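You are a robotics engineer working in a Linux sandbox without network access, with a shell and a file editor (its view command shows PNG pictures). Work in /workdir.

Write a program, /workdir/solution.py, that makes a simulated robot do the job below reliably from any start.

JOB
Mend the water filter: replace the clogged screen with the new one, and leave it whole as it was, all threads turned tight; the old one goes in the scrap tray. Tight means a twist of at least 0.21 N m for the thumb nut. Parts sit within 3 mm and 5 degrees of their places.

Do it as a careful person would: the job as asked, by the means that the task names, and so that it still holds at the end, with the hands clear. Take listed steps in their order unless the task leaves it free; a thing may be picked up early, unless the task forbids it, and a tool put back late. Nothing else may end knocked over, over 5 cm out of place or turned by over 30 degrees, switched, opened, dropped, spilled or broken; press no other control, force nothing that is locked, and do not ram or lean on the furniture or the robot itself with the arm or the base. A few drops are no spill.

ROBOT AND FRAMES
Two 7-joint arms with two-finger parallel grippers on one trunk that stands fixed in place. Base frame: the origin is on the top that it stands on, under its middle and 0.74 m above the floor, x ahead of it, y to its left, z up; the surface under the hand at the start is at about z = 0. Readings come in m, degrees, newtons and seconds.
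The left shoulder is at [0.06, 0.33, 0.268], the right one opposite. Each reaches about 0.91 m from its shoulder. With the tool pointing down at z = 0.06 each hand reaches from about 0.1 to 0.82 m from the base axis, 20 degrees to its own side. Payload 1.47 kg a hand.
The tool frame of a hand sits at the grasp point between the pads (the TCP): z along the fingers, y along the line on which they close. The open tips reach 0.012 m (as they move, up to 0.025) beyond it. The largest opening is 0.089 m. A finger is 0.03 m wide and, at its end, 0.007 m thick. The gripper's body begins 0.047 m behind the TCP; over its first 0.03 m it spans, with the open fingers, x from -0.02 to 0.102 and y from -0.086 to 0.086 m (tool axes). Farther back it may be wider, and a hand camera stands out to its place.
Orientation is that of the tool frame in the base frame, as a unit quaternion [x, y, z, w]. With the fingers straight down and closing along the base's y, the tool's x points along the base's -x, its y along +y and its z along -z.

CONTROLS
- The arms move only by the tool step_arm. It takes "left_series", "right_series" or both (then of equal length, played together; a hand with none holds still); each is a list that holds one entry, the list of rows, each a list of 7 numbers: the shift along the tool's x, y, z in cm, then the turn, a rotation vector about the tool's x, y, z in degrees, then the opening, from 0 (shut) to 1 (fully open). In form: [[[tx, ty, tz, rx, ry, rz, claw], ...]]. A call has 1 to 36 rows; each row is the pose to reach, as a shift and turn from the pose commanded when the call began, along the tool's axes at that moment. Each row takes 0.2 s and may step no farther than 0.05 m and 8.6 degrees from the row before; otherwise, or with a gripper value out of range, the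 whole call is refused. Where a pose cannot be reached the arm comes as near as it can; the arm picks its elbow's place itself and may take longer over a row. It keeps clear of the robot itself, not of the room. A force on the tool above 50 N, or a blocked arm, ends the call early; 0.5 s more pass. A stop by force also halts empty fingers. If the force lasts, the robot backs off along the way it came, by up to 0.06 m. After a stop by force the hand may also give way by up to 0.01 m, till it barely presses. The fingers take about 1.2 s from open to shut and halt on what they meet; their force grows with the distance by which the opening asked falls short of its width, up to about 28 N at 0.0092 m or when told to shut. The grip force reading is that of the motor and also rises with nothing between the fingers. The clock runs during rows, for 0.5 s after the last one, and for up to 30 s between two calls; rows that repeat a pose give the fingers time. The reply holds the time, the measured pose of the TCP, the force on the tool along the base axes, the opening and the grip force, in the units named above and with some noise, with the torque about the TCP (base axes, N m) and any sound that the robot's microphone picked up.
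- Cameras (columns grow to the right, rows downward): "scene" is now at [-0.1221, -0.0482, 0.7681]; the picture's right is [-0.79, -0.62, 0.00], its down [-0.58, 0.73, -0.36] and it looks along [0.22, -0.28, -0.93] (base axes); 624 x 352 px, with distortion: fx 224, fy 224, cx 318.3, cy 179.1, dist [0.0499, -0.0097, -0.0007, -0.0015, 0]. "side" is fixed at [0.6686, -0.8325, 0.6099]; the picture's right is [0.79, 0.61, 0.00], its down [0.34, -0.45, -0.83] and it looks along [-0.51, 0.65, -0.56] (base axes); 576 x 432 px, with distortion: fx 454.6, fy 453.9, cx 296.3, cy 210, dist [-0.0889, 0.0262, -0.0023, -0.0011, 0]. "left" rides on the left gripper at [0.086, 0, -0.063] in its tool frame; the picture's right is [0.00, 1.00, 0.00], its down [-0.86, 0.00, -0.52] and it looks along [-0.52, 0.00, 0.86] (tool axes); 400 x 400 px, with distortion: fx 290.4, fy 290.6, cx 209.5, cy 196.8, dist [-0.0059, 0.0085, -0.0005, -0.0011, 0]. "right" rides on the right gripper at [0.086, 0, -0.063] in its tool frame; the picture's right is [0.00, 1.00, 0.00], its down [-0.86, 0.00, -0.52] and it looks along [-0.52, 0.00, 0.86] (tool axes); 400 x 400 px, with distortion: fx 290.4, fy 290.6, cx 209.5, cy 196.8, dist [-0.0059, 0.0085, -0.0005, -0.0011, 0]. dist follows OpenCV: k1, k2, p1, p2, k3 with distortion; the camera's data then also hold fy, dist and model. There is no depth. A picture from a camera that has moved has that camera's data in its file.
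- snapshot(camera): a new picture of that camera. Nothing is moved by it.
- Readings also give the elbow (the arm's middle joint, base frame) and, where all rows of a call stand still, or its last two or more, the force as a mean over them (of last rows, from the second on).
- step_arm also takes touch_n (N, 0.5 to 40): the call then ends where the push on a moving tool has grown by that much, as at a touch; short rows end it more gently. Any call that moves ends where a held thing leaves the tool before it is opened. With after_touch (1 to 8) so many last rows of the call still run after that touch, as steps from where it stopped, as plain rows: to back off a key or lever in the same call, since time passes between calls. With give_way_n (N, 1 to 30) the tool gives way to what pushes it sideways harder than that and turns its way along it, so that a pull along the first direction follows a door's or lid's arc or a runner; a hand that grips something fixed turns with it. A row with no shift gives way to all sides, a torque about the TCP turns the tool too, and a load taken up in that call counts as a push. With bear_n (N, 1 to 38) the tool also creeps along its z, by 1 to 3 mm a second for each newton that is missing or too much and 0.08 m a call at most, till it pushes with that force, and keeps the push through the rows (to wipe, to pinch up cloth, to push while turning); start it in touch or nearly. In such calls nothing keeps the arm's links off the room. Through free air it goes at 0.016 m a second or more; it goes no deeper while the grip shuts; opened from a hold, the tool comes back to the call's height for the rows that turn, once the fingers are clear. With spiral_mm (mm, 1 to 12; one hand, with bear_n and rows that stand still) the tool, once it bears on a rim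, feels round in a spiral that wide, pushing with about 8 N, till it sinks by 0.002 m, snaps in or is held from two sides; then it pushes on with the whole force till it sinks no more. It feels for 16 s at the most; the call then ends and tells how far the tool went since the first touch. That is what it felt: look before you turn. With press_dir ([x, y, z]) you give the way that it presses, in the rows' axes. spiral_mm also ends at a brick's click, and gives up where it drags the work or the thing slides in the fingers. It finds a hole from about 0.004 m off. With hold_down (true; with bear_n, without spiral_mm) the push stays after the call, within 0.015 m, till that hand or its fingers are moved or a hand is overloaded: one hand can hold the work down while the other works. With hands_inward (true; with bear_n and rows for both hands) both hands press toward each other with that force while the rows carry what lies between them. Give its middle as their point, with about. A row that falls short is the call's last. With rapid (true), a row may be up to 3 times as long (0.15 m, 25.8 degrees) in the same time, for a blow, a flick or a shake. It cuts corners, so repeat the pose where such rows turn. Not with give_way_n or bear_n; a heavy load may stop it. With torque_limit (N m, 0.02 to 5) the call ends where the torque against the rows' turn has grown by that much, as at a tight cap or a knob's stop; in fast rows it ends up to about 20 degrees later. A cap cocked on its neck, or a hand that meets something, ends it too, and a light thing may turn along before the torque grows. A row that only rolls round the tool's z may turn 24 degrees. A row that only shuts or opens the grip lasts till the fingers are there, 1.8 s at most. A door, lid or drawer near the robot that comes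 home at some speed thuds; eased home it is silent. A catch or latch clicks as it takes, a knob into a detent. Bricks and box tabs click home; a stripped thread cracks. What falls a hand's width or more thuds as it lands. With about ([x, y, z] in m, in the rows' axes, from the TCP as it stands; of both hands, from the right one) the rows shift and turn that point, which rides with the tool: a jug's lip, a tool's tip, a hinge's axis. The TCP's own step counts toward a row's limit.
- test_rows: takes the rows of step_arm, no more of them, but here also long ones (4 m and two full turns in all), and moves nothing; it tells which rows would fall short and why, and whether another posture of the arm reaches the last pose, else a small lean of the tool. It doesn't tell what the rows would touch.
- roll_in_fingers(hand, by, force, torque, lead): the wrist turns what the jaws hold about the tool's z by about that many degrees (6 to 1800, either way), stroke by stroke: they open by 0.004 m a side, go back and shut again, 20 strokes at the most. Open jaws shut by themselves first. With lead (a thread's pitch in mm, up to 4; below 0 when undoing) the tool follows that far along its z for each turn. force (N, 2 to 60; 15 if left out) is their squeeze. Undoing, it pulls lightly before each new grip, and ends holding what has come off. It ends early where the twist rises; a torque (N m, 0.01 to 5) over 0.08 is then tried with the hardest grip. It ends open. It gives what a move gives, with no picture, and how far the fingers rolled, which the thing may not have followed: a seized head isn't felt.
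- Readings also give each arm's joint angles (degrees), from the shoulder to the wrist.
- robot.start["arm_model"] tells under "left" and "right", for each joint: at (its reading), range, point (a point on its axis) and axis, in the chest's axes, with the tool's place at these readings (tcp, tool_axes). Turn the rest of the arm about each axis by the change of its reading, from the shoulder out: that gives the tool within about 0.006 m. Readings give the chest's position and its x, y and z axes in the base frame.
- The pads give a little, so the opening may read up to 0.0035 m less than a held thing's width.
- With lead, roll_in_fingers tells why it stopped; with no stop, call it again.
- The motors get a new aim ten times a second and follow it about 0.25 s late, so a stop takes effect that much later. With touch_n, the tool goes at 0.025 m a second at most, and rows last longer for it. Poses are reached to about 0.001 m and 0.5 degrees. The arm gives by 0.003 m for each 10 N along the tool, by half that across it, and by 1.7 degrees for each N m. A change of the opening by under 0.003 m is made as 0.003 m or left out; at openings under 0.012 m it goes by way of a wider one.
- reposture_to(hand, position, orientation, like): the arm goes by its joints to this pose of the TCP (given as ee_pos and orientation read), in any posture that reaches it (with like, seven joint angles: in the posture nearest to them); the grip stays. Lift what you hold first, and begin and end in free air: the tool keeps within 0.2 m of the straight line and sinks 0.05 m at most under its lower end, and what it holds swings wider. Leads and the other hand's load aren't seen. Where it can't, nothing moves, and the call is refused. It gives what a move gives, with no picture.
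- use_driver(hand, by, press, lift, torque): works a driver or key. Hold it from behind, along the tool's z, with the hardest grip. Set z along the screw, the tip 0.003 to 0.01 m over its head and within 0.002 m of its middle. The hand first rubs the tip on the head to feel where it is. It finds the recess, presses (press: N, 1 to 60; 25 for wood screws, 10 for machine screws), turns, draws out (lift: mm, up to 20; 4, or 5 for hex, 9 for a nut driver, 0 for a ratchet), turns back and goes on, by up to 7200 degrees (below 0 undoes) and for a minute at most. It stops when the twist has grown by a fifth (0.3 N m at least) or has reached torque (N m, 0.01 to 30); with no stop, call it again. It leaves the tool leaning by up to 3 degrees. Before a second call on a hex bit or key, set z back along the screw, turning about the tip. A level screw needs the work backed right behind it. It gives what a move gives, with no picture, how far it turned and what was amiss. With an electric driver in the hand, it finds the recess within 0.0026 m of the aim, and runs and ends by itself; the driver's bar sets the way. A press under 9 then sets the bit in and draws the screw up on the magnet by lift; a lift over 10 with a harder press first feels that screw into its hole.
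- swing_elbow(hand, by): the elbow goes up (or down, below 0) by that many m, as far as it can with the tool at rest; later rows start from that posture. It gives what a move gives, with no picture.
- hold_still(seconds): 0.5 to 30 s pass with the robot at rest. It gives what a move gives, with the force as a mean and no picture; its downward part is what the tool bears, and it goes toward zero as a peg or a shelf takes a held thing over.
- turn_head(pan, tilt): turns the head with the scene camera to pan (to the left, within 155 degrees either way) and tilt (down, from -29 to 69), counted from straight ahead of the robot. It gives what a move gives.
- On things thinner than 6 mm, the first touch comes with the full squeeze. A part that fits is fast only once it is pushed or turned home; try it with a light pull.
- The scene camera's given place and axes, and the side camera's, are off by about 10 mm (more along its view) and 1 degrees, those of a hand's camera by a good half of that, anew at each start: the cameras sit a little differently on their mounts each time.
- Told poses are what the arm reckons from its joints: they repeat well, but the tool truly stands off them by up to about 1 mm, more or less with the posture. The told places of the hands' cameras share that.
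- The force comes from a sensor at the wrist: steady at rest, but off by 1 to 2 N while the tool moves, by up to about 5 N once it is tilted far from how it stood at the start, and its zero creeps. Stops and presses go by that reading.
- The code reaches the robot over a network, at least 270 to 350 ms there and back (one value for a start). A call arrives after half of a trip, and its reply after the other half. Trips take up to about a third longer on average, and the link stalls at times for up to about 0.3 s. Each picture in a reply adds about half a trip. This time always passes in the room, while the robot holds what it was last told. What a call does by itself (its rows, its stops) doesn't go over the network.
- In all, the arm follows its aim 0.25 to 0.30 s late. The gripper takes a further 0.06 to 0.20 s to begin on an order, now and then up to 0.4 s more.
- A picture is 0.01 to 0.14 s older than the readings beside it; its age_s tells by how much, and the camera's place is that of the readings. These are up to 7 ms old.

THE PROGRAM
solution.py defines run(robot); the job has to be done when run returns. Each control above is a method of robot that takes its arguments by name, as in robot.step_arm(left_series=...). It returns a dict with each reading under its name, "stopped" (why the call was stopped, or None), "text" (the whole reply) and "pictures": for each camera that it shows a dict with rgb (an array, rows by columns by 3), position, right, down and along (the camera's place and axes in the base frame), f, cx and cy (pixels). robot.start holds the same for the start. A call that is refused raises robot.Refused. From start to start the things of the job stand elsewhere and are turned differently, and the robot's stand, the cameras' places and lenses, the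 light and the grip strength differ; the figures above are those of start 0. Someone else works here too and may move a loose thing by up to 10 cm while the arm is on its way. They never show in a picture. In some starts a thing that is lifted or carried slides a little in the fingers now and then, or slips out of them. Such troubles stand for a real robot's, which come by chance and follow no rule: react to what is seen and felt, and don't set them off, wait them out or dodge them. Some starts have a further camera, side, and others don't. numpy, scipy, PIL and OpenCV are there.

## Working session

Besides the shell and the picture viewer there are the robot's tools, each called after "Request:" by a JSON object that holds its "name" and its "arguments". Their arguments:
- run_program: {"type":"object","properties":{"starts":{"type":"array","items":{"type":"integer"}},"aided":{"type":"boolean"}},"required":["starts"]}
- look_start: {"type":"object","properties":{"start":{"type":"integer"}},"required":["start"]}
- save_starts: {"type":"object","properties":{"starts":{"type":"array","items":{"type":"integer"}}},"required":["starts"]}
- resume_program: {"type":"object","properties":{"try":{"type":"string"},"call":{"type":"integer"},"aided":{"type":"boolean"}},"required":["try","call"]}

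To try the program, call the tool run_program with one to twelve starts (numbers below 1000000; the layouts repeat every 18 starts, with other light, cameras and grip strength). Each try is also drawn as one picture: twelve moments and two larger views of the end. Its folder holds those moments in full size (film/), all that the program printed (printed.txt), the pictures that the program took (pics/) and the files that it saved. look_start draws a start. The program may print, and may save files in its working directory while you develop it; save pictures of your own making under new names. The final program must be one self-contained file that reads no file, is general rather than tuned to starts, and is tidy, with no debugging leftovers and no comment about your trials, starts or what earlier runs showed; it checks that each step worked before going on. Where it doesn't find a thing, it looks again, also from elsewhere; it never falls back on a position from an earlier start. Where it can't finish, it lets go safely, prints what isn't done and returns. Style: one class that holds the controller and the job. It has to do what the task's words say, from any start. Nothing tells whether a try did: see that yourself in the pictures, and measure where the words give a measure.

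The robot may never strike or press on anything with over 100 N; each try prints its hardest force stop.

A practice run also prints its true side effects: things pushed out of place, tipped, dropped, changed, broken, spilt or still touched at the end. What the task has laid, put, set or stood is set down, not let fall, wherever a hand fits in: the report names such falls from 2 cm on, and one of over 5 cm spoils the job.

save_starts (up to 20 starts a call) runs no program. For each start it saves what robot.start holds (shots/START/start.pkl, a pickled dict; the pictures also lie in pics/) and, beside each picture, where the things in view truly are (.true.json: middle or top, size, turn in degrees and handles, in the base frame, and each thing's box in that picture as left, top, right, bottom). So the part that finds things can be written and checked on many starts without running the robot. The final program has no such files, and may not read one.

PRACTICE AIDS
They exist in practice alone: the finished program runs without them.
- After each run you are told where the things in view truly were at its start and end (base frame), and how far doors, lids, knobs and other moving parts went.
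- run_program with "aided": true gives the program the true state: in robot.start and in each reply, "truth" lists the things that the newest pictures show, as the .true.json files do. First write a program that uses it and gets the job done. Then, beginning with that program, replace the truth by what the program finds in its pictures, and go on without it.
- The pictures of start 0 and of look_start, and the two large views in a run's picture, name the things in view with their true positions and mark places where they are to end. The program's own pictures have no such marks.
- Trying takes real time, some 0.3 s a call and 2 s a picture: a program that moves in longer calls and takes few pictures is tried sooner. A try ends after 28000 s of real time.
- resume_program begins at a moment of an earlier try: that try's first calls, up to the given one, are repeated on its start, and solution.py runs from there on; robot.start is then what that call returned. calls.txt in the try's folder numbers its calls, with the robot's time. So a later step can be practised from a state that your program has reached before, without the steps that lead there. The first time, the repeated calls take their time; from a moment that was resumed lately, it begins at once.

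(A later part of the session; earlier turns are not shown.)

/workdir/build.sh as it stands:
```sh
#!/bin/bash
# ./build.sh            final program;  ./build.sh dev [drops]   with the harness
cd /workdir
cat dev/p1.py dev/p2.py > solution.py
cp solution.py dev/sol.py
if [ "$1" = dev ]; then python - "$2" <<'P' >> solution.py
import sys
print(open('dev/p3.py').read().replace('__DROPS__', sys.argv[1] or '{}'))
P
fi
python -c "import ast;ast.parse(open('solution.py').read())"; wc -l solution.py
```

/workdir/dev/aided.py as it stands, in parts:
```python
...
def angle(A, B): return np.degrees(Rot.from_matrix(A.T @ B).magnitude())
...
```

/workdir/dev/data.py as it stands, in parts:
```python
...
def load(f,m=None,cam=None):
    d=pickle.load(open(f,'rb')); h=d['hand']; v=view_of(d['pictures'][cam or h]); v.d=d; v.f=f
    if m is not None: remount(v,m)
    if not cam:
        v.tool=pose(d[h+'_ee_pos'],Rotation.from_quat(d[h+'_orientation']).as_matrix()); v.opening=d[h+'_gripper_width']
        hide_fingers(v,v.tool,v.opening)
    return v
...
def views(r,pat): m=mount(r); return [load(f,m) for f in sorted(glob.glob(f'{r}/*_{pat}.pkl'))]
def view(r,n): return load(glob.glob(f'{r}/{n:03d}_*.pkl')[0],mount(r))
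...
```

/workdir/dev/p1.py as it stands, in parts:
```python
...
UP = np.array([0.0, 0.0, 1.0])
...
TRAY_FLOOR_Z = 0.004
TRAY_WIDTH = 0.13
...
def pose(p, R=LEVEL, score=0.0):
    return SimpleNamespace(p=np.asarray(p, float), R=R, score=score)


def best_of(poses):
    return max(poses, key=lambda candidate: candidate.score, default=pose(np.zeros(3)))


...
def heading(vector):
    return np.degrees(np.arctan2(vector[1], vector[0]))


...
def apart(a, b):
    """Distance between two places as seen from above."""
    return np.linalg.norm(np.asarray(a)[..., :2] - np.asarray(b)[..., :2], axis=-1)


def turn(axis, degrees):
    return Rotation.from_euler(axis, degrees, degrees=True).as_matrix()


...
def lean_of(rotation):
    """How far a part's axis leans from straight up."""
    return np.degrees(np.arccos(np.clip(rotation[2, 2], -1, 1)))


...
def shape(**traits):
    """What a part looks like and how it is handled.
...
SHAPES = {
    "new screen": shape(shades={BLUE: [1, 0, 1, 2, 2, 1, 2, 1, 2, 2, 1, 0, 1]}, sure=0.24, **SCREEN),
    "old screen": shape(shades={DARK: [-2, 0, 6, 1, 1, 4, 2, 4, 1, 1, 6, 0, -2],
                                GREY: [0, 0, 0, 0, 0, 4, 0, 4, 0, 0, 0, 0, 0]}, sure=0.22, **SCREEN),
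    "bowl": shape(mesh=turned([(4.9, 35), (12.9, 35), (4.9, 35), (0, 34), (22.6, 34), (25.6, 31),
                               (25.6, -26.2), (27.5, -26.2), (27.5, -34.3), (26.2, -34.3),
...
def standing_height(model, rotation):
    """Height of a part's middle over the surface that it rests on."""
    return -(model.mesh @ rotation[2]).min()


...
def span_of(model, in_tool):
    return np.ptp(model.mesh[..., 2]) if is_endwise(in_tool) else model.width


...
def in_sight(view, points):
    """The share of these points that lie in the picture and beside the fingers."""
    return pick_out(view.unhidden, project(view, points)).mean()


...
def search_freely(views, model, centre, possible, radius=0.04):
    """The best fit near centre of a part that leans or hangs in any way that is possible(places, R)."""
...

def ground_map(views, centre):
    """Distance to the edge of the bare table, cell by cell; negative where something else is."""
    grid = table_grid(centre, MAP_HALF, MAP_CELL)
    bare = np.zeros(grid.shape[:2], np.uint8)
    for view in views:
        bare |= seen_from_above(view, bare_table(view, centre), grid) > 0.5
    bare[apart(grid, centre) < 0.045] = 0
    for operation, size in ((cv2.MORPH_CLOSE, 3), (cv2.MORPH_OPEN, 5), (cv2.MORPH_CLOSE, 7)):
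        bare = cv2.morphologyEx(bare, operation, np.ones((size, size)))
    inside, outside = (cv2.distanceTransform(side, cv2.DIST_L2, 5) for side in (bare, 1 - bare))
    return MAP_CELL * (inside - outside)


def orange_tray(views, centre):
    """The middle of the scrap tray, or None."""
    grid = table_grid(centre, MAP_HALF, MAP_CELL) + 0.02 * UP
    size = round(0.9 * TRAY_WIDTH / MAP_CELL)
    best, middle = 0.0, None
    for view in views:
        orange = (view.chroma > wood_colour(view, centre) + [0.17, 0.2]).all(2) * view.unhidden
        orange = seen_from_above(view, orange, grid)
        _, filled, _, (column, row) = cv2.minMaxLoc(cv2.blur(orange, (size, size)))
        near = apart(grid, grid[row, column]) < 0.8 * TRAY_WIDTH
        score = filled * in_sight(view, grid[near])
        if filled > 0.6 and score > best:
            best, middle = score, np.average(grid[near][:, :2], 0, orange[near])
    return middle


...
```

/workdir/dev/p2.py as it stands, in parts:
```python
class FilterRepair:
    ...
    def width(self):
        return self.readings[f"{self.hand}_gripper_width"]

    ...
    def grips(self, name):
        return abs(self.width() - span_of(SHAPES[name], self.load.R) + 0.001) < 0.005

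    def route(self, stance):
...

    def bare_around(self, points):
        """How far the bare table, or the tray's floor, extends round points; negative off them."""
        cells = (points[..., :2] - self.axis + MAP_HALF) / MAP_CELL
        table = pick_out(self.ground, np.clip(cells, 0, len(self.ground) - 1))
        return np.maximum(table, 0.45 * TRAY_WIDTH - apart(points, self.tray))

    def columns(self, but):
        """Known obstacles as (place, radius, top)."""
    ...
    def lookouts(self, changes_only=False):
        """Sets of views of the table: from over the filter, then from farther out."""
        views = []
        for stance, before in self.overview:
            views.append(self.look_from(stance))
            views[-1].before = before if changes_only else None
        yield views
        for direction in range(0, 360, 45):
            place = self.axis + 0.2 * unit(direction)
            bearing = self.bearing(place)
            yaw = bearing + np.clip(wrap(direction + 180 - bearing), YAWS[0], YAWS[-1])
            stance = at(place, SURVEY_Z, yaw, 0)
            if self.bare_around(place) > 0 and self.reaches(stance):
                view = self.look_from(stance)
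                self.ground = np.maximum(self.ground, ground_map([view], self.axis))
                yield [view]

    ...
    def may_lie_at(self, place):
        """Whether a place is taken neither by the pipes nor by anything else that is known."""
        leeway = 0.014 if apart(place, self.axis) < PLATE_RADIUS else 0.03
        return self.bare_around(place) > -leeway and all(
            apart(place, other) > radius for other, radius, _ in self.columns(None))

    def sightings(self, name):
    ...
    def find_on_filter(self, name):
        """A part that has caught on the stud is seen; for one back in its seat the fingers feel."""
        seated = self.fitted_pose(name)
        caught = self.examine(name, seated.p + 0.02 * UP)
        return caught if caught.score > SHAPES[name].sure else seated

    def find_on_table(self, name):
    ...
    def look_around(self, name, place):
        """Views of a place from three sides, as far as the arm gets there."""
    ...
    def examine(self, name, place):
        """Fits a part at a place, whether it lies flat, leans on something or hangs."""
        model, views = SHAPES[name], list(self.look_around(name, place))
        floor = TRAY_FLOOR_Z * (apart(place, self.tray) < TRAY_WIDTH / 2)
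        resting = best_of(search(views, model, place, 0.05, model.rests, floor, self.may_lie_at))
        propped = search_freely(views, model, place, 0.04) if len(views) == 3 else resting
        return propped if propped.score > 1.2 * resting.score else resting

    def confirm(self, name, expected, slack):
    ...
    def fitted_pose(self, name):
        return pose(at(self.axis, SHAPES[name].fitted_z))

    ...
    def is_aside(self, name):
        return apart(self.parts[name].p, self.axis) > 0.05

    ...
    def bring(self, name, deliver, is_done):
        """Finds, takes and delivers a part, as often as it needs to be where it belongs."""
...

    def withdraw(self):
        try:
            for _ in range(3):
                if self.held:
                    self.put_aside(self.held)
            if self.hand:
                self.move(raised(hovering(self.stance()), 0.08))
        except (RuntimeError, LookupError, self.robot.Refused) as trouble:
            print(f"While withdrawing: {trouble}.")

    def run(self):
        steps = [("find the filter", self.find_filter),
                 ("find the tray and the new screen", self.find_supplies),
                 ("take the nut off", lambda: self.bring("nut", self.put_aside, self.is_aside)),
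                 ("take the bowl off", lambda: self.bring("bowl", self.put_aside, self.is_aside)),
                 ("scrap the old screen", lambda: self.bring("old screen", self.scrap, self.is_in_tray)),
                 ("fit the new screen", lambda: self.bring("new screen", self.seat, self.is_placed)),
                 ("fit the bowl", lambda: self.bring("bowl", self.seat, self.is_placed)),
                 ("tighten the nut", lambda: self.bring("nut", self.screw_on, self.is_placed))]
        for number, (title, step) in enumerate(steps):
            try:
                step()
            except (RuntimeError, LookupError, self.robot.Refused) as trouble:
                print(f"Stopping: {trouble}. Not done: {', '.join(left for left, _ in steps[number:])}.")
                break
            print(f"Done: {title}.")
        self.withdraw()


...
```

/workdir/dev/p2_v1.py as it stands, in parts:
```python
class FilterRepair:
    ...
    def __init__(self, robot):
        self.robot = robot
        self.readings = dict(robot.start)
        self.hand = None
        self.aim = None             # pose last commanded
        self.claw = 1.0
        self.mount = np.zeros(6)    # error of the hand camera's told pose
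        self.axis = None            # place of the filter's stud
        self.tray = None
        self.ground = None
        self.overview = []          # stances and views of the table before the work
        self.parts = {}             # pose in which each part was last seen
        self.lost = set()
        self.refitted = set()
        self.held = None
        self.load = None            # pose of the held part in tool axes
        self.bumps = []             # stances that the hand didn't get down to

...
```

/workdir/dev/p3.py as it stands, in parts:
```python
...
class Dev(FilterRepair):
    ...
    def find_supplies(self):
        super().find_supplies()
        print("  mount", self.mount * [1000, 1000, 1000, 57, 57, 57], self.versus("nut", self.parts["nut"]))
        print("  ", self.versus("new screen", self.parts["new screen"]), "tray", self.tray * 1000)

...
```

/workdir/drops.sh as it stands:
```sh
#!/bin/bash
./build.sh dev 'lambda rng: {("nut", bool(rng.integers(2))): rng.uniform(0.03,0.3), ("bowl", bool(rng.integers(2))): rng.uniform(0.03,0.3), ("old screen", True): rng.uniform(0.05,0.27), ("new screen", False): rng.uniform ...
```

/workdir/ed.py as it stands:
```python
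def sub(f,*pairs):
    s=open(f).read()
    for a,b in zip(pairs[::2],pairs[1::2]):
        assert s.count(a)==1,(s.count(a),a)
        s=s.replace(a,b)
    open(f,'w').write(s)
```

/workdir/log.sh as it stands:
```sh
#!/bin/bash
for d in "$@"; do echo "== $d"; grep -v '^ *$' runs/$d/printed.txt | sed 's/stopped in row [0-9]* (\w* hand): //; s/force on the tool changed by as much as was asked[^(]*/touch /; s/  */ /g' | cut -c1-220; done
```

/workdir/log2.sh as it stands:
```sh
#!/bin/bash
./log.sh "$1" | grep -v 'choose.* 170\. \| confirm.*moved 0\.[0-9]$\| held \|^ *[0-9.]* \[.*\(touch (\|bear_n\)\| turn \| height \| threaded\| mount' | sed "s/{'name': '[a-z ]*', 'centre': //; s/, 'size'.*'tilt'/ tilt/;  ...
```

```bash
cd /workdir && cat > /tmp/e.py <<'E'
from ed import sub
sub('dev/p2.py','''        seated = self.fitted_pose(name)
        caught = self.examine(name, seated.p + 0.02 * UP)
        return caught if caught.score > SHAPES[name].sure else seated
''','''        model, seated = SHAPES[name], self.fitted_pose(name)
        centre, mouth = seated.p + 0.02 * UP, model.mesh[..., 2].min()

        def possible(places, R):
            hangs = (lean_of(R) < 60) & (apart(places + mouth * R[:, 2], self.axis) < 0.009)
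            return hangs | (name == "nut")

        caught = search_freely(list(self.look_around(name, centre)), model, centre, possible)
        return caught if caught.score > 0.8 * model.sure else seated
''','''        """Fits a part at a place, whether it lies flat, leans on something or hangs."""
''','''        """Fits a part at a place, whether it lies flat or leans on something."""
''','''        propped = search_freely(views, model, place, 0.04) if len(views) == 3 else resting
''','''        propped = search_freely(views, model, place,
                                lambda places, R: places[..., 2] > standing_height(model, R) - 0.004)
''','''        return abs(self.width() - span_of(SHAPES[name], self.load.R) + 0.001) < 0.005
''','''        return -0.005 < self.width() - span_of(SHAPES[name], self.load.R) < 0.0025
''','''    def withdraw(self):
''','''    def remove_old_screen(self):
        """Should it get out of reach on its way to the tray, the filter is put together first."""
        name = "old screen"
        try:
            self.bring(name, self.scrap, self.is_in_tray)
        except LookupError as trouble:
            if self.held or not (name in self.lost or self.is_aside(name)):
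                raise
            print(f"Left for later: {trouble}.")

    def withdraw(self):
''','''                 ("scrap the old screen", lambda: self.bring("old screen", self.scrap, self.is_in_tray)),
''','''                 ("take the old screen out", self.remove_old_screen),
''','''self.screw_on, self.is_placed))]''','''self.screw_on, self.is_placed)),
                 ("leave the old screen in the tray", lambda: self.bring("old screen", self.scrap, self.is_in_tray))]''')
E
PYTHONPATH=. python /tmp/e.py; ./drops.sh
cat > /tmp/a.py <<'E'
import sys; sys.path.insert(0,'dev')
from data import *
for n in range(16,27):
    v=view('runs/023_start1',n); t=v.d['T']['clogged screen']; print(os.path.basename(v.f),t['centre'],t['tilt'])
E
python /tmp/a.py
```

```text
1419 solution.py
016_look_around.pkl [0.203, 0.167, 0.08] 5
017_look_around.pkl [0.203, 0.167, 0.08] 5
018_look_around.pkl [0.203, 0.167, 0.08] 5
019_pick_up.pkl [0.203, 0.167, 0.08] 5
020_pick_up.pkl [0.203, 0.167, 0.08] 5
021_pick_up.pkl [0.203, 0.167, 0.08] 5
022_put_aside.pkl [0.205, 0.165, 0.079] 0
023_put_aside.pkl [0.205, 0.165, 0.079] 0
024_look_around.pkl [0.205, 0.165, 0.079] 0
025_look_around.pkl [0.205, 0.165, 0.079] 0
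026_look_around.pkl [0.205, 0.165, 0.079] 0
```

Request:
{"name": "run_program", "arguments": {"starts": [17,4,2], "aided": true}}

```text
start 17: the program ran to its end; ended at 1843 s after 506 calls; force stops 0; side effects: filter clogged was dropped, not set down; picture: runs/025_start17/film.png
truly, at the start (base frame, m): new screen middle [0.064, 0.089, 0.031], turned -166.0 degrees; filter bowl middle [0.205, 0.065, 0.083], turned -90.0 degrees; thumb nut middle [0.205, 0.065, 0.128], turned -90.0 degrees; clogged screen middle [0.205, 0.065, 0.079], turned -90.0 degrees; scrap tray top [0.146, -0.096, 0.004], turned -113.0 degrees; leaflet middle [0.526, 0.147, 0.133], turned -82.0 degrees
truly, at the end (base frame, m):

start 4: the program ran to its end; ended at 5160 s after 1502 calls; force stops 0; side effects: filter clogged on the floor; filter clogged was dropped, not set down; picture: runs/025_start4/film.png
truly, at the start (base frame, m): new screen middle [0.091, -0.066, 0.031], turned -67.0 degrees; filter bowl middle [0.24, -0.163, 0.083], turned -45.0 degrees; thumb nut middle [0.24, -0.163, 0.128], turned -45.0 degrees; clogged screen middle [0.24, -0.163, 0.079], turned -45.0 degrees; scrap tray top [0.443, -0.311, 0.004], turned -32.0 degrees; leaflet middle [0.462, 0.018, 0.133], turned -38.0 degrees; scrap tray middle [0.443, -0.311, 0.015], turned -32.0 degrees
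truly, at the end (base frame, m): new screen middle [0.241, -0.162, 0.079], turned 130.0 degrees; filter bowl middle [0.241, -0.162, 0.083], turned 154.0 degrees; thumb nut middle [0.24, -0.163, 0.128], turned 83.0 degrees; clogged screen middle [0.864, -0.662, -0.722], turned -10.0 degrees; scrap tray top [0.627, -0.395, 0.004], turned -23.0 degrees; scrap tray middle [0.627, -0.395, 0.015], turned -23.0 degrees

start 2: the program ran to its end; ended at 1898 s after 541 calls; force stops 0; side effects: none; picture: runs/025_start2/film.png
truly, at the start (base frame, m): new screen middle [0.095, 0.086, 0.031], turned -38.0 degrees; filter bowl middle [0.205, 0.065, 0.083], turned -90.0 degrees; thumb nut middle [0.205, 0.065, 0.128], turned -90.0 degrees; clogged screen middle [0.205, 0.065, 0.079], turned -90.0 degrees; scrap tray top [0.117, -0.168, 0.004], turned -111.0 degrees; leaflet middle [0.545, 0.022, 0.133], turned -95.0 degrees
truly, at the end (base frame, m): new screen middle [0.205, 0.066, 0.079], turned -151.0 degrees; filter bowl middle [0.205, 0.064, 0.083], turned -78.0 degrees; thumb nut middle [0.205, 0.065, 0.128], turned 172.0 degrees; clogged screen middle [0.114, -0.172, 0.022], turned -144.0 degrees; scrap tray top [0.117, -0.168, 0.004], turned -111.0 degrees; scrap tray middle [0.117, -0.168, 0.015], turned -111.0 degrees; leaflet middle [0.545, 0.022, 0.133], turned -95.0 degrees
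```

```bash
cd /workdir; ./log2.sh 025_start17 | sed -n '/Left for later/,$p' | grep -v "choose.* 1[678][0-9]\.[0-9]* \|confirm" | cut -c1-130 | head -40;  ./log2.sh 025_start4 | sed -n '/Done: take the bowl/,$p' | grep -v "choose.* 1[678][0-9]\.[0-9]* " | cut -c1-130 | head -50
```

```text
Left for later: the hand has no way to get at the old screen.
Done: take the old screen out.
 choose new screen [64.9 87.4 55. 46.1 0. ] rel 135 cost 0 awk 3 tests 1
 DROP new screen [0.077, 0.119, 0.018] tilt: 90
 SLIP new screen ('new screen', False) after 12.8 s at [105.7 81.2 210.4 45.8 0.3] from [64.3 88.3 54.9] None 0.048
Trying again: the new screen slipped out of the fingers.
 sighting 60 new screen at [ 77.8 117.8 18. ] lean 90 az 21 score 0.45 | err [ 0.8 -1.2 -0. ] tilt 90
 examine 63 new screen at [ 77.3 117.6 18. ] lean 90 az 21 score 0.51 | err [ 0.3 -1.4 -0. ] tilt 90
 choose new screen [ 77.3 117.6 37. 20.6 0. ] rel 106 cost 72 awk 25 tests 1
 choose new screen [ 295.7 -105.2 37.1 -61.6 0.1] rel 0 cost 6 awk 0 tests 1
 choose new screen [ 299.5 -114.5 34.4 -61. -30. ] rel 1 cost 39 awk 0 tests 1
 SLID 79 new screen [-0.1 0. 19.2] 60 -> [ 2.3 -0. 20.9] 53 | true [-0.6 1. 18.2] tilt 120 pitch -0
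 choose new screen [348.2 140.8 41.7 -64.8 53.1] rel -32 cost 5 awk 1 tests 1
 choose new screen [352.5 131.5 55. -34.2 0. ] rel 0 cost 0 awk 0 tests 1
Done: fit the new screen.
 choose bowl [402.5 16.8 54.3 -72.4 0. ] rel -30 cost 0 awk 1 tests 1
Done: fit the bowl.
 choose nut [317.1 3.8 28.4 -51.8 0. ] rel 0 cost 0 awk 0 tests 1
 DROP nut [0.315, 0.004, 0.01] tilt: 0
 SLIP nut ('nut', False) after 13.0 s at [271.2 28. 209.5 -52.1 0.2] from [316.7 3.7 28.4] None 0.0437
Trying again: the nut slipped out of the fingers.
 choose nut [215.5 46.9 297.9 -61.2 0. ] rel 0 cost 2 awk 0 tests 1
 choose nut [220.3 78.3 297.9 43.8 0. ] rel 101 cost 2 awk 2 tests 1
Trying again: the nut doesn't sit on the filter.
 sighting 97 nut at [215.6 -66.5 16.4] lean 90 az -121 score 0.25 | err [-99.4 -70.5 6.4] tilt 0
 sighting 100 nut at [ 227. -187.7 9.9] lean 180 az 0 score 0.59 | err [ -88. -191.7 -0.1] tilt 0
 choose nut [ 207. -188.7 159.9 -177.1 0. ] rel -103 cost 2 awk 2 tests 1
 choose nut [ 233.2 -206.7 159.9 -72.1 0. ] rel 0 cost 2 awk 0 tests 1
 choose nut [ 243.8 -176.8 159.9 32.9 0. ] rel 103 cost 2 awk 2 tests 1
 examine 103 nut at [ 225.4 -186.9 9.9] lean 180 az 0 score 0.62 | err [ -89.6 -190.9 -0.1] tilt 0
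 choose nut [ 232.5 -193.3 31. -42.3 -30. ] rel 30 cost 111 awk 1 tests 1
 choose nut [335.5 86.2 25.2 -88.9 59.8] rel -47 cost 4 awk 1 tests 1
 choose nut [330.2 51.2 32.8 -89. -30. ] rel -43 cost 39 awk 1 tests 1
 choose nut [335.6 80.2 22.8 -88.9 60. ] rel -47 cost 104 awk 1 tests 1
 choose nut [336.5 65. 28.4 -43.8 0. ] rel 0 cost 0 awk 0 tests 1
Done: tighten the nut.
Stopping: the hand has no way to get at the old screen. Not done: leave the old screen in the tray.
Done: take the bowl off.
 choose old screen [ 445.5 -312. 58.6 2.7 -0.1] rel -0 cost 0 awk 0 tests 1
 DROP old screen [0.697, -0.514, 0.018] tilt: 90
 SLIP old screen ('old screen', True) after 18.0 s at [ 348.3 -242.3 209. 3.3 -0.3] from [ 239.4 -163. 102.4] None 0.048
Trying again: the old screen slipped out of the fingers.
 sighting 33 old screen at [ 364.1 -320. 18. ] lean 90 az 156 score 0.32 | err [-499.9 342. 740. ] tilt 90
 examine 36 old screen at [ 374.9 -342.9 28.4] lean 105 az 58 score 0.23 | err [-489.1 319.1 750.4] tilt 90
 choose old screen [ 374.9 -342.9 47.4 57.5 0. ] rel 60 cost 1 awk 1 tests 1
 confirm 37 old screen at [ 372.1 -341.1 28.4] lean 105 az 56 score 0.32 | err [-491.9 320.9 750.4] tilt 90 moved 3.4
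 confirm 38 old screen at [ 373.1 -337. 28.4] lean 105 az 56 score 0.18 | err [-490.9 325. 750.4] tilt 90 moved 4.2
 667.5 [ 374.3 -337.2 50.8 57.5 0. ] F [0.0, -0.2, 1.3] w 0.06 ['touch_n'] the touch 
 confirm 39 old screen at [ 374.3 -334.9 28.4] lean 105 az 41 score 0.09 | err [-489.7 327.1 750.4] tilt 90 moved 2.4
Trying again: the old screen isn't where it was.
 sighting 40 old screen at [ 364.3 -317.9 18. ] lean 90 az 153 score 0.29 | err [-499.7 344.1 740. ] tilt 90
 examine 43 old screen at [ 375.6 -343.4 28.5] lean 72 az -121 score 0.22 | err [-488.4 318.6 750.5] tilt 90
 choose old screen [ 375.6 -343.4 47.5 -121.3 0. ] rel -119 cost 6 awk 3 tests 1
 confirm 44 old screen at [ 374.3 -342.4 28.5] lean 72 az -111 score 0.09 | err [-489.7 319.6 750.5] tilt 90 moved 1.7
Trying again: the old screen isn't where it was.
 sighting 45 old screen at [ 368. -310.6 18. ] lean 90 az 149 score 0.34 | err [-496. 351.4 740. ] tilt 90
 examine 48 old screen at [ 397. -333.4 28.8] lean 86 az 148 score 0.23 | err [-467. 328.6 750.8] tilt 90
 choose old screen [ 397. -333.4 47.8 -32.5 0. ] rel -32 cost 0 awk 1 tests 1
 confirm 49 old screen at [ 393.8 -332.2 28.8] lean 86 az 147 score 0.22 | err [-470.2 329.8 750.8] tilt 90 moved 3.5
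Trying again: the old screen isn't where it was.
 sighting 51 old screen at [ 445.1 -386.1 18. ] lean 90 az 59 score 0.38 | err [-418.9 275.9 740. ] tilt 90
 examine 54 old screen at [ 440.9 -385.9 21.6] lean 77 az -122 score 0.22 | err [-423.1 276.1 743.6] tilt 90
 sighting 57 old screen at [ 443.2 -102.6 18. ] lean 90 az 94 score 0.20 | err [-420.8 559.4 740. ] tilt 90
 examine 60 old screen at [ 410.8 -111.8 50.6] lean 96 az 123 score 0.16 | err [-453.2 550.2 772.6] tilt 90
 sighting 60 old screen at [ 226.5 -123.7 18. ] lean 90 az 9 score 0.12 | err [-637.5 538.3 740. ] tilt 90
 sighting 60 old screen at [ 194.3 -198.5 18. ] lean 90 az 41 score 0.11 | err [-669.7 463.5 740. ] tilt 90
 sighting 60 old screen at [ 189.8 -197.6 18. ] lean 90 az 128 score 0.10 | err [-674.2 464.4 740. ] tilt 90
 sighting 61 old screen at [ 491.8 -246. 18. ] lean 90 az 147 score 0.27 | err [-372.2 416. 740. ] tilt 90
 examine 64 old screen at [ 514.2 -256.4 28.5] lean 95 az -33 score 0.26 | err [-349.8 405.6 750.5] tilt 90
 choose old screen [ 514.2 -256.4 47.5 57.5 0. ] rel 48 cost 0 awk 1 tests 1
 confirm 66 old screen at [ 516.7 -254.1 28.5] lean 95 az -36 score 0.31 | err [-347.3 407.9 750.5] tilt 90 moved 2.9
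 confirm 67 old screen at [ 520.8 -250.1 28.5] lean 95 az -39 score 0.30 | err [-343.2 411.9 750.5] tilt 90 moved 5.8
Trying again: the old screen isn't where it was.
 sighting 68 old screen at [ 447. -369.9 18. ] lean 90 az 149 score 0.35 | err [-417. 292.1 740. ] tilt 90
 examine 71 old screen at [ 441.3 -386.4 23.2] lean 72 az -122 score 0.21 | err [-422.7 275.6 745.2] tilt 90
 sighting 74 old screen at [ 443.1 -102.6 18. ] lean 90 az 93 score 0.19 | err [-420.9 559.4 740. ] tilt 90
 examine 77 old screen at [ 409.9 -112.1 50.5] lean 99 az 119 score 0.16 | err [-454.1 549.9 772.5] tilt 90
 sighting 77 old screen at [ 441.8 -103.7 18. ] lean 90 az 48 score 0.14 | err [-422.2 558.3 740. ] tilt 90
 sighting 77 old screen at [ 228.4 -124. 18. ] lean 90 az 6 score 0.12 | err [-635.6 538. 740. ] tilt 90
 sighting 77 old screen at [ 230.8 -126.2 18. ] lean 90 az 133 score 0.10 | err [-633.2 535.8 740. ] tilt 90
 sighting 78 old screen at [ 517.2 -261.8 18. ] lean 90 az 147 score 0.28 | err [-346.8 400.2 740. ] tilt 90
 examine 81 old screen at [ 516.5 -258.5 27.2] lean 102 az -36 score 0.24 | err [-347.5 403.5 749.2] tilt 90
 choose old screen [ 516.5 -258.5 46.2 -35.7 0. ] rel -45 cost 1 awk 7 tests 1
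 confirm 82 old screen at [ 516.5 -259.5 27.2] lean 102 az -33 score 0.29 | err [-347.5 402.5 749.2] tilt 90 moved 1.0
 confirm 83 old screen at [ 519.7 -260.7 27.2] lean 102 az -33 score 0.17 | err [-344.3 401.3 749.2] tilt 90 moved 3.4
 confirm 84 old screen at [ 519.3 -259.8 27.2] lean 102 az -31 score 0.14 | err [-344.7 402.2 749.2] tilt 90 moved 1.0
Trying again: the fingers missed the old screen.
```

```bash
cd /workdir && cat > /tmp/e.py <<'E'
from ed import sub
sub('dev/p1.py','''    """The middle of the scrap tray, or None."""''','''    """The pose of the square scrap tray, or None."""''',
'''    best, middle = 0.0, None
''','''    trays = []
''','''        score = filled * in_sight(view, grid[near])
        if filled > 0.6 and score > best:
            best, middle = score, np.average(grid[near][:, :2], 0, orange[near])
    return middle
''','''        if filled > 0.6:
            middle = np.average(grid[near], 0, orange[near])
            corners = ((grid[near] - middle) @ [1, 1j, 0]) ** 4 @ orange[near]
            yaw = np.angle(-corners, deg=True) / 4
            trays.append(pose(middle, turn("z", yaw), filled * in_sight(view, grid[near])))
    return best_of(trays) if trays else None
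''')
E
PYTHONPATH=. python /tmp/e.py; ./build.sh >/dev/null
cat > /tmp/a.py <<'E'
import sys; sys.path.insert(0,'dev')
from data import *
np.set_printoptions(precision=0,suppress=True)
for r in sorted(glob.glob('runs/02[123]_*')):
    line=r[9:]
    for vs in (views(r,'survey')[:3], views(r,'scrap')[:1], views(r,'scrap')[-1:]):
        T=views(r,'scrap')[-1].d['T'].get('scrap tray')
        g=orange_tray(vs,vs[-1].d['axis'])
        line+=(f" | {1000*(g.p[:2]-T['centre'][:2])} {(heading(g.R[:,0])-T['yaw']+45)%90-45:.0f} s{g.score:.2f}" if g and T else ' | -')
    print(line)
print(T)
E
python /tmp/a.py; grep -n "tray" dev/p2.py
```

```text
start3000 | [-0. -3.] -0 s0.98 | [-0.  1.] -2 s0.97 | [-1.  2.] -0 s0.82
start3001 | [ 6. -5.] -1 s1.00 | [1. 0.] -1 s0.95 | [-1.  2.] 0 s0.85
start3002 | [ 8. -2.] 0 s0.99 | [2. 1.] -2 s0.97 | [-1.  1.] 0 s0.83
start3003 | [-1. -3.] 2 s0.96 | [1. 2.] 2 s1.00 | [0. 3.] 0 s0.84
start3004 | [ 0. -3.] 0 s0.97 | [2. 1.] -1 s0.95 | [2. 3.] 1 s0.81
start3005 | [ 0. -3.] -0 s0.97 | [ 1. -2.] 4 s0.94 | [-1.  1.] 1 s0.76
14:        self.tray = np.full(2, np.inf)
127:        """How far the bare table, or the tray's floor, extends round points; negative off them."""
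130:        return np.maximum(table, 0.45 * TRAY_WIDTH - apart(points, self.tray))
165:        room = np.min([self.bare_around(places), apart(places, self.tray) - 0.6 * TRAY_WIDTH]
243:        self.find_tray(views)
266:    def find_tray(self, views):
267:        """Locates the tray in these views, or else from elsewhere."""
270:            tray = orange_tray(views, self.axis)
271:            if tray is not None:
272:                self.tray = tray
275:        raise LookupError("the scrap tray wasn't found")
338:        floor = TRAY_FLOOR_Z * (apart(place, self.tray) < TRAY_WIDTH / 2)
387:    def is_in_tray(self, name):
389:        return name in self.placed and apart(part.p, self.tray) < 0.045 and part.p[2] < 0.04
507:        tray = self.tray
508:        spots = [(0, tray)] + [(15, tray + 0.02 * unit(direction)) for direction in range(0, 360, 90)]
512:        self.find_tray([view])
513:        if not slid and apart(tray, self.tray) < 0.012:
518:            self.find_tray([self.look()])
597:        """Should it get out of reach on its way to the tray, the filter is put together first."""
600:            self.bring(name, self.scrap, self.is_in_tray)
618:                 ("find the tray and the new screen", self.find_supplies),
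625:                 ("leave the old screen in the tray", lambda: self.bring("old screen", self.scrap, self.is_in_tray))]Traceback (most recent call last):
  File "/tmp/a.py", line 7, in <module>
    T=views(r,'scrap')[-1].d['T'].get('scrap tray')
      ~~~~~~~~~~~~~~~~^^^^
IndexError: list index out of range
```

```bash
cd /workdir && cat > /tmp/e.py <<'E'
from ed import sub
sub('dev/p1.py','''def ground_map(views, centre):''','''def ground_map(views, centre, known=0):''',
'''    bare = np.zeros(grid.shape[:2], np.uint8)
''','''    bare = np.full(grid.shape[:2], known > 0, np.uint8)
''')
sub('dev/p2.py','''        self.tray = np.full(2, np.inf)
        self.ground = None
''','''        self.tray = None
        self.ground = None          # map of the bare table round the stud
''','''    def bare_around(self, points):''','''    def beyond_tray(self, points):
        """How far points lie outside the tray's wall; negative inside it."""
        if self.tray is None:
            return np.inf
        local = (points[..., :2] - self.tray.p[:2]) @ self.tray.R[:2, :2]
        return np.abs(local).max(-1) - TRAY_WIDTH / 2

    def bare_around(self, points):''',
'''        return np.maximum(table, 0.45 * TRAY_WIDTH - apart(points, self.tray))
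''','''        beyond = self.beyond_tray(points)
        return np.where(beyond < 0, -beyond - 0.005, np.minimum(table, beyond))
''','''        room = np.min([self.bare_around(places), apart(places, self.tray) - 0.6 * TRAY_WIDTH]
''','''        room = np.min([self.bare_around(places), self.beyond_tray(places) - 0.005]
''','''                self.ground = np.maximum(self.ground, ground_map([view], self.axis))
''','''                self.ground = ground_map([view], self.axis, self.ground)
''','''        return self.bare_around(place) > -leeway and all(
            apart(place, other) > radius for other, radius, _ in self.columns(None))
''','''        return (self.bare_around(place) > -leeway and abs(self.beyond_tray(place)) > 0.011
                and all(apart(place, other) > radius for other, radius, _ in self.columns(None)))
''','''        floor = TRAY_FLOOR_Z * (apart(place, self.tray) < TRAY_WIDTH / 2)
''','''        self.ground = ground_map(views, self.axis, self.ground)
        floor = TRAY_FLOOR_Z * (self.beyond_tray(place) < 0)
''','''        return propped if propped.score > 1.2 * resting.score else resting
''','''        is_propped = propped.score > 1.17 * max(resting.score, model.sure) and self.may_lie_at(propped.p)
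        return propped if is_propped else resting
''','''apart(part.p, self.tray) < 0.045 and''','''self.beyond_tray(part.p) < -0.015 and''',
'''        tray = self.tray
        spots''','''        tray = self.tray.p[:2]
        spots''','''apart(tray, self.tray) < 0.012''','''apart(tray, self.tray.p) < 0.012''')
sub('dev/p3.py','self.tray * 1000','self.tray.p * 1000')
E
PYTHONPATH=. python /tmp/e.py; ./drops.sh
```

```text
1431 solution.py
```

Request:
{"name": "run_program", "arguments": {"starts": [17,7,10], "aided": true}}

```text
start 17: the program ran to its end; ended at 1467 s after 394 calls; force stops 0; side effects: none; picture: runs/026_start17/film.png
truly, at the start (base frame, m): new screen middle [0.064, 0.089, 0.031], turned -166.0 degrees; filter bowl middle [0.205, 0.065, 0.083], turned -90.0 degrees; thumb nut middle [0.205, 0.065, 0.128], turned -90.0 degrees; clogged screen middle [0.205, 0.065, 0.079], turned -90.0 degrees; scrap tray top [0.146, -0.096, 0.004], turned -113.0 degrees; leaflet middle [0.526, 0.147, 0.133], turned -82.0 degrees
truly, at the end (base frame, m): new screen middle [0.205, 0.064, 0.079], turned 14.0 degrees; filter bowl middle [0.204, 0.065, 0.083], turned 141.0 degrees; thumb nut middle [0.205, 0.065, 0.128], turned 158.0 degrees; clogged screen middle [0.155, -0.101, 0.022], turned 12.0 degrees; scrap tray top [0.146, -0.096, 0.004], turned -113.0 degrees; scrap tray middle [0.146, -0.096, 0.015], turned -113.0 degrees; leaflet middle [0.527, 0.148, 0.133], turned -82.0 degrees

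start 7: the program ran to its end; ended at 952 s after 225 calls; force stops 0; side effects: none; picture: runs/026_start7/film.png
truly, at the start (base frame, m): new screen middle [0.101, -0.056, 0.031], turned 43.0 degrees; filter bowl middle [0.24, -0.233, 0.083], turned -45.0 degrees; thumb nut middle [0.24, -0.233, 0.128], turned -45.0 degrees; clogged screen middle [0.24, -0.233, 0.079], turned -45.0 degrees; scrap tray top [0.299, -0.415, 0.004], turned -4.0 degrees; leaflet middle [0.333, 0.043, 0.133], turned -29.0 degrees; scrap tray middle [0.299, -0.415, 0.015], turned -4.0 degrees
truly, at the end (base frame, m): new screen middle [0.241, -0.233, 0.079], turned 121.0 degrees; filter bowl middle [0.241, -0.233, 0.083], turned -47.0 degrees; thumb nut middle [0.24, -0.233, 0.128], turned -84.0 degrees; clogged screen middle [0.299, -0.417, 0.035], turned -95.0 degrees; scrap tray top [0.299, -0.415, 0.004], turned -4.0 degrees; scrap tray middle [0.299, -0.415, 0.015], turned -4.0 degrees; leaflet middle [0.333, 0.043, 0.133], turned -29.0 degrees

start 10: the program ran to its end; ended at 2623 s after 894 calls; force stops 0; side effects: none; picture: runs/026_start10/film.png
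truly, at the start (base frame, m): new screen middle [0.267, 0.262, 0.031], turned 118.0 degrees; filter bowl middle [0.191, 0.113, 0.083], turned -135.0 degrees; thumb nut middle [0.191, 0.113, 0.128], turned -135.0 degrees; clogged screen middle [0.191, 0.113, 0.079], turned -135.0 degrees; scrap tray top [0.13, -0.101, 0.004], turned -143.0 degrees; leaflet middle [0.411, 0.06, 0.133], turned -128.0 degrees
truly, at the end (base frame, m): new screen middle [0.191, 0.113, 0.079], turned 175.0 degrees; filter bowl middle [0.192, 0.113, 0.083], turned -114.0 degrees; thumb nut middle [0.191, 0.113, 0.128], turned -81.0 degrees; clogged screen middle [0.126, -0.108, 0.035], turned 112.0 degrees; scrap tray top [0.13, -0.101, 0.004], turned -143.0 degrees; scrap tray middle [0.13, -0.101, 0.015], turned -143.0 degrees; leaflet middle [0.416, 0.054, 0.133], turned -127.0 degrees
```

```bash
cd /workdir && ./log.sh 026_start10 | grep -v "choose.* 1[5678][0-9]\.[0-9]* .* 0\. *\]\|confirm\|held\|sighting\|choose.* 2[59][0-9]\.[0-9]* .* 0\. *\]\|SLIP\|touch (\|bear_n" | sed "s/{'name': '[a-z ]*', 'centre': //; s/, 'size'.*'tilt'/ tilt/; s/, 'foot_top.*//" | cut -c1-125 | head -90
```

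```text
== 026_start10
Done: find the filter.
 mount [ 5.7 -0.5 9.4 0.6 -0.1 0.5] nut at [190.7 113.4 127.9] lean 0 az 0 score 0.00 | err [-0.3 0.4 -0.1] tilt 0
 new screen at [266.6 262.7 31. ] lean 0 az 0 score 0.39 | err [-0.4 0.7 -0. ] tilt 0 tray [ 129.1 -106.6 20. ]
Done: find the tray and the new screen.
 height 8 nut 0.1276 [0.191, 0.113, 0.128]
 choose nut [350.9 333.4 28.4 0.7 0.1] rel -0 cost 8 awk 0 tests 1
 DROP nut [0.348, 0.307, 0.01] tilt: 180
Trying again: the nut slipped out of the fingers.
 examine 15 nut at [347.1 307.2 9.9] lean 180 az 0 score 0.64 | err [-0.9 0.2 -0.1] tilt 180
Done: take the nut off.
 choose bowl [450.5 343.4 54.2 2. -0.2] rel 0 cost 10 awk 0 tests 1
 DROP bowl [0.431, 0.29, 0.027] tilt: 91
Trying again: the bowl slipped out of the fingers.
 examine 19 bowl at [251.8 334.4 27.3] lean 91 az 148 score 0.11 | err [-179.2 44.4 0.3] tilt 91
 examine 25 bowl at [430.3 290.1 27.3] lean 91 az 71 score 0.34 | err [-0.7 0.1 0.3] tilt 91
Done: take the bowl off.
 choose old screen [ 128.9 -105.9 59. -81. -0.1] rel 0 cost 0 awk 0 tests 1
 DROP old screen [0.233, 0.005, 0.035] tilt: 44
Trying again: the old screen slipped out of the fingers.
 choose old screen [201.1 96.3 249. -58.9 0. ] rel 0 cost 2 awk 0 tests 1
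 choose old screen [204.6 127.8 249. 46.1 0. ] rel 101 cost 2 awk 2 tests 1
Trying again: the fingers missed the old screen.
 examine 32 old screen at [ 65.7 179.1 18. ] lean 90 az 44 score 0.11 | err [-167.3 174.1 -17. ] tilt 44
 examine 38 old screen at [272.2 317.2 18. ] lean 90 az 85 score 0.13 | err [ 39.2 312.2 -17. ] tilt 44
 examine 41 old screen at [277.4 309.3 18. ] lean 90 az 101 score 0.12 | err [ 44.4 304.3 -17. ] tilt 44
 examine 44 old screen at [157.3 128.6 18. ] lean 90 az 29 score 0.09 | err [-75.7 123.6 -17. ] tilt 44
 examine 48 old screen at [171.5 285.9 18. ] lean 90 az 46 score 0.08 | err [-61.5 280.9 -17. ] tilt 44
 examine 53 old screen at [102.5 488.6 18. ] lean 90 az 140 score 0.07 | err [-130.5 483.6 -17. ] tilt 44
 examine 57 old screen at [ 41.9 -57.1 18. ] lean 90 az 129 score 0.12 | err [-191.1 -62.1 -17. ] tilt 44
 examine 58 old screen at [-154. -7.7 18. ] lean 90 az 46 score 0.13 | err [-387. -12.7 -17. ] tilt 44
 examine 58 old screen at [0. 0. 0.] lean 0 az 0 score 0.00 | err [-233. -5. -35.] tilt 44
 examine 62 old screen at [130.8 -43.5 18. ] lean 90 az 40 score 0.13 | err [-102.2 -48.5 -17. ] tilt 44
 examine 65 old screen at [140.1 -49. 22. ] lean 90 az 128 score 0.15 | err [-92.9 -54. -13. ] tilt 44
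 examine 68 old screen at [ 199.1 -126.5 22. ] lean 90 az 128 score 0.09 | err [ -33.9 -131.5 -13. ] tilt 44
Left for later: the old screen wasn't found.
Done: take the old screen out.
 choose new screen [266.6 262.7 55. -18. 0. ] rel 0 cost 0 awk 0 tests 1
Trying again: the new screen isn't where it was.
 examine 73 new screen at [267.3 328. 31. ] lean 0 az 0 score 0.40 | err [-0.7 -0. 0. ] tilt 0
 choose new screen [267.3 328. 55. -0.6 0. ] rel 0 cost 0 awk 0 tests 1
 DROP new screen [0.369, 0.246, 0.018] tilt: 90
Trying again: the new screen slipped out of the fingers.
 examine 80 new screen at [254.1 138.9 18. ] lean 90 az 46 score 0.09 | err [-114.9 -107.1 -0. ] tilt 90
 examine 86 new screen at [368.7 245.6 18. ] lean 90 az -179 score 0.52 | err [-0.3 -0.4 -0. ] tilt 90
 choose new screen [ 359.2 245.4 34.4 -178.7 -30. ] rel -163 cost 39 awk 43 tests 1
 SLID 90 new screen [ 0.6 0. 18.9] 60 -> [ 2.1 -0. 20.5] 55 | true [ 0.3 -0.5 18.5] tilt 60 pitch -0
 choose new screen [295. 412. 41.2 -28.7 54.6] rel -48 cost 10 awk 1 tests 2
 choose new screen [305.2 407.3 55. 17.5 0. ] rel 0 cost 0 awk 0 tests 1
 threaded new screen missing -0.3
Done: fit the new screen.
 choose bowl [ 435.5 305.7 36.8 -108.6 60. ] rel -105 cost 39 awk 2 tests 1
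 choose bowl [327.2 210.9 50.8 49.1 -30. ] rel 73 cost 7 awk 2 tests 1
 choose bowl [320.7 202.5 54.3 -41.1 0. ] rel -15 cost 0 awk 0 tests 1
 threaded bowl missing 5.3
Trying again: the bowl didn't go into its seat.
 choose bowl [411. 393.4 54. 10.2 0.1] rel 0 cost 11 awk 0 tests 1
 choose bowl [411.2 392.4 54.3 10.1 0. ] rel 0 cost 0 awk 0 tests 1
 threaded bowl missing -0.7
Done: fit the bowl.
 choose nut [356.5 308.9 31. 10.5 -30. ] rel 15 cost 111 awk 0 tests 1
Trying again: the nut isn't where it was.
 examine 121 nut at [361.7 353. 9.9] lean 180 az 0 score 0.63 | err [-0.3 -0. -0.1] tilt 180
 choose nut [371.2 353.7 31. 4.4 -30. ] rel 0 cost 111 awk 0 tests 1
 choose nut [304.4 367.1 26.3 -39.9 60. ] rel -48 cost 8 awk 1 tests 1
 choose nut [333.3 348. 32.8 -40. -30. ] rel -44 cost 39 awk 1 tests 1
 choose nut [304.1 248.3 23.4 -66.1 59.8] rel -48 cost 105 awk 1 tests 1
 choose nut [310.5 233.5 28.4 -21.1 0. ] rel 0 cost 0 awk 0 tests 1
Trying again: the nut isn't where it was.
 examine 140 nut at [366.7 251.1 9.9] lean 0 az 0 score 0.66 | err [-0.3 0.1 -0.1] tilt 0
 threaded nut missing 0.4
 turn 2045.5 the twist at the wrist rose to the torque asked for [ 191.2 113.5 145.8 -183.6 0.5] 0.048 [0.191, 0.113, 0.128]
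 height 145 nut 0.1278 [0.191, 0.113, 0.128]
Done: tighten the nut.
 examine 149 old screen at [232.6 5.3 34.9] lean 44 az -35 score 0.33 | err [-0.4 0.3 -0.1] tilt 44
 choose old screen [232.6 5.3 53.9 -34.7 0. ] rel 27 cost 4 awk 1 tests 1
 2104.0 [232.2 4.8 84.2 -34.7 0. ] F [-0.1, 0.2, 0.8] w 0.0601 ['touch_n'] the touch 
Trying again: the hand didn't get down to the old screen.
 choose old screen [ 240.4 -0.1 51.3 -214.7 30. ] rel -153 cost 34 awk 3 tests 1
 2128.7 [ 240.2 -1.1 108.6 -214.7 30. ] F [-0.2, -0.1, 0.8] w 0.0601 ['touch_n'] the touch 
Trying again: the hand didn't get down to the old screen.
 choose old screen [232.6 5.3 53.9 -34.7 0. ] rel 27 cost 4 awk 41 tests 1
 2157.0 [233. 6.2 78.5 -34.7 0. ] F [-0.5, 0.6, 1.2] w 0.0601 ['touch_n'] the touch 
Trying again: the hand didn't get down to the old screen.
 choose old screen [ 240.4 -0.1 51.3 -214.7 30. ] rel -153 cost 34 awk 43 tests 1
 2182.1 [ 240. -0.6 105. -214.7 30. ] F [-0.1, 0.2, 0.8] w 0.0601 ['touch_n'] the touch 
 2184.0 [ 240.5 -1. 103.6 -214.7 30. ] F [0.0, 0.4, 0.8] w 0.0601 ['touch_n'] the touch 
Trying again: the hand didn't get down to the old screen.
 choose old screen [232.6 5.3 53.9 -34.7 0. ] rel 27 cost 4 awk 81 tests 1
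 2212.4 [232.6 5.8 75. -34.7 0. ] F [-0.4, 0.4, 1.0] w 0.0601 ['touch_n'] the touch 
```

```bash
cd /workdir && ./log.sh 026_start10 | grep -B12 -A3 "threaded bowl missing 5.3" | cut -c1-170; grep -c "didn't go" runs/02[1-6]_*/printed.txt | grep -v ":0"; python -m pyflakes dev/sol.py; awk 'length>112 {print FILENAME": "FNR": "length}' dev/p1.py dev/p2.py
```

```text
 1411.9 [327.4 210.8 52.9 49.1 -30. ] F [-0.7, 0.2, 0.9] w 0.0521 ['touch_n'] the touch ([0.321, 0.203, 0.036], 1)
 confirm 102 bowl at [320.7 202.5 34.3] lean 0 az 0 score 0.29 | err [-0.3 -0.5 -0.7] tilt 0 moved 1.0
 choose bowl [320.7 202.5 54.3 -41.1 0. ] rel -15 cost 0 awk 0 tests 1
 confirm 103 bowl at [320.7 202.7 34.3] lean 0 az 0 score 0.37 | err [-0.3 -0.3 -0.7] tilt 0 moved 0.3
 confirm 104 bowl at [320.1 203.5 34.3] lean 0 az 0 score 0.41 | err [-0.9 0.5 -0.7] tilt 0 moved 1.0
 confirm 105 bowl at [320. 203.9 34.3] lean 0 az 0 score 0.26 | err [-1. 0.9 -0.7] tilt 0 moved 0.4
 held 106 bowl [-0.3 0. 19.7] 0 -> [-0.3 0. 19.7] 0 | true [ 1.5 -0.1 18.9] tilt 0 pitch 0
 1463.1 [191.5 112.4 122.2 -58.9 0.1] F [-0.4, 0.4, 1.0] w 0.0521 ['touch_n'] the touch ([0.192, 0.111, 0.103], 0)
 1467.4 [189.6 114.4 108.1 -58.9 0.1] F [0.0, 0.0, 1.2] w 0.0521 ['bear_n', 'spiral_mm'] it sank and bears again, or is held from two sides; the comm ([0.191, 0.114, 0.08
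 1468.7 [189.6 114.4 108.1 -58.9 0.1] F [-0.4, 0.2, 1.1] w 0.0521 ['touch_n'] the touch ([0.191, 0.114, 0.089], 2)
 1474.2 [189.2 114.4 108.1 -58.6 0.4] F [0.4, 0.1, 0.7] w 0.0521 ['bear_n', 'spiral_mm'] it sank and bears again, or is held from two sides; the comm ([0.191, 0.114, 0.08
 1476.9 [189.2 114.4 108.1 -58.6 0.4] F [-2.1, 5.2, 11.5] w 0.0521 ['bear_n'] ([0.191, 0.114, 0.089], 3)
 threaded bowl missing 5.3
Trying again: the bowl didn't go into its seat.
 held 107 bowl [-0.3 0. 19.7] 0 -> [-0.3 0. 19.7] 0 | true [ 1.3 -0.4 18.5] tilt 2 pitch 0
 choose bowl [411. 393.4 54. 10.2 0.1] rel 0 cost 11 awk 0 tests 1
runs/026_start10/printed.txt:1
dev/p2.py: 174: 114
dev/p2.py: 334: 116
dev/p2.py: 381: 114
dev/p2.py: 496: 114
dev/p2.py: 635: 117
python3.13: No module named pyflakes
```

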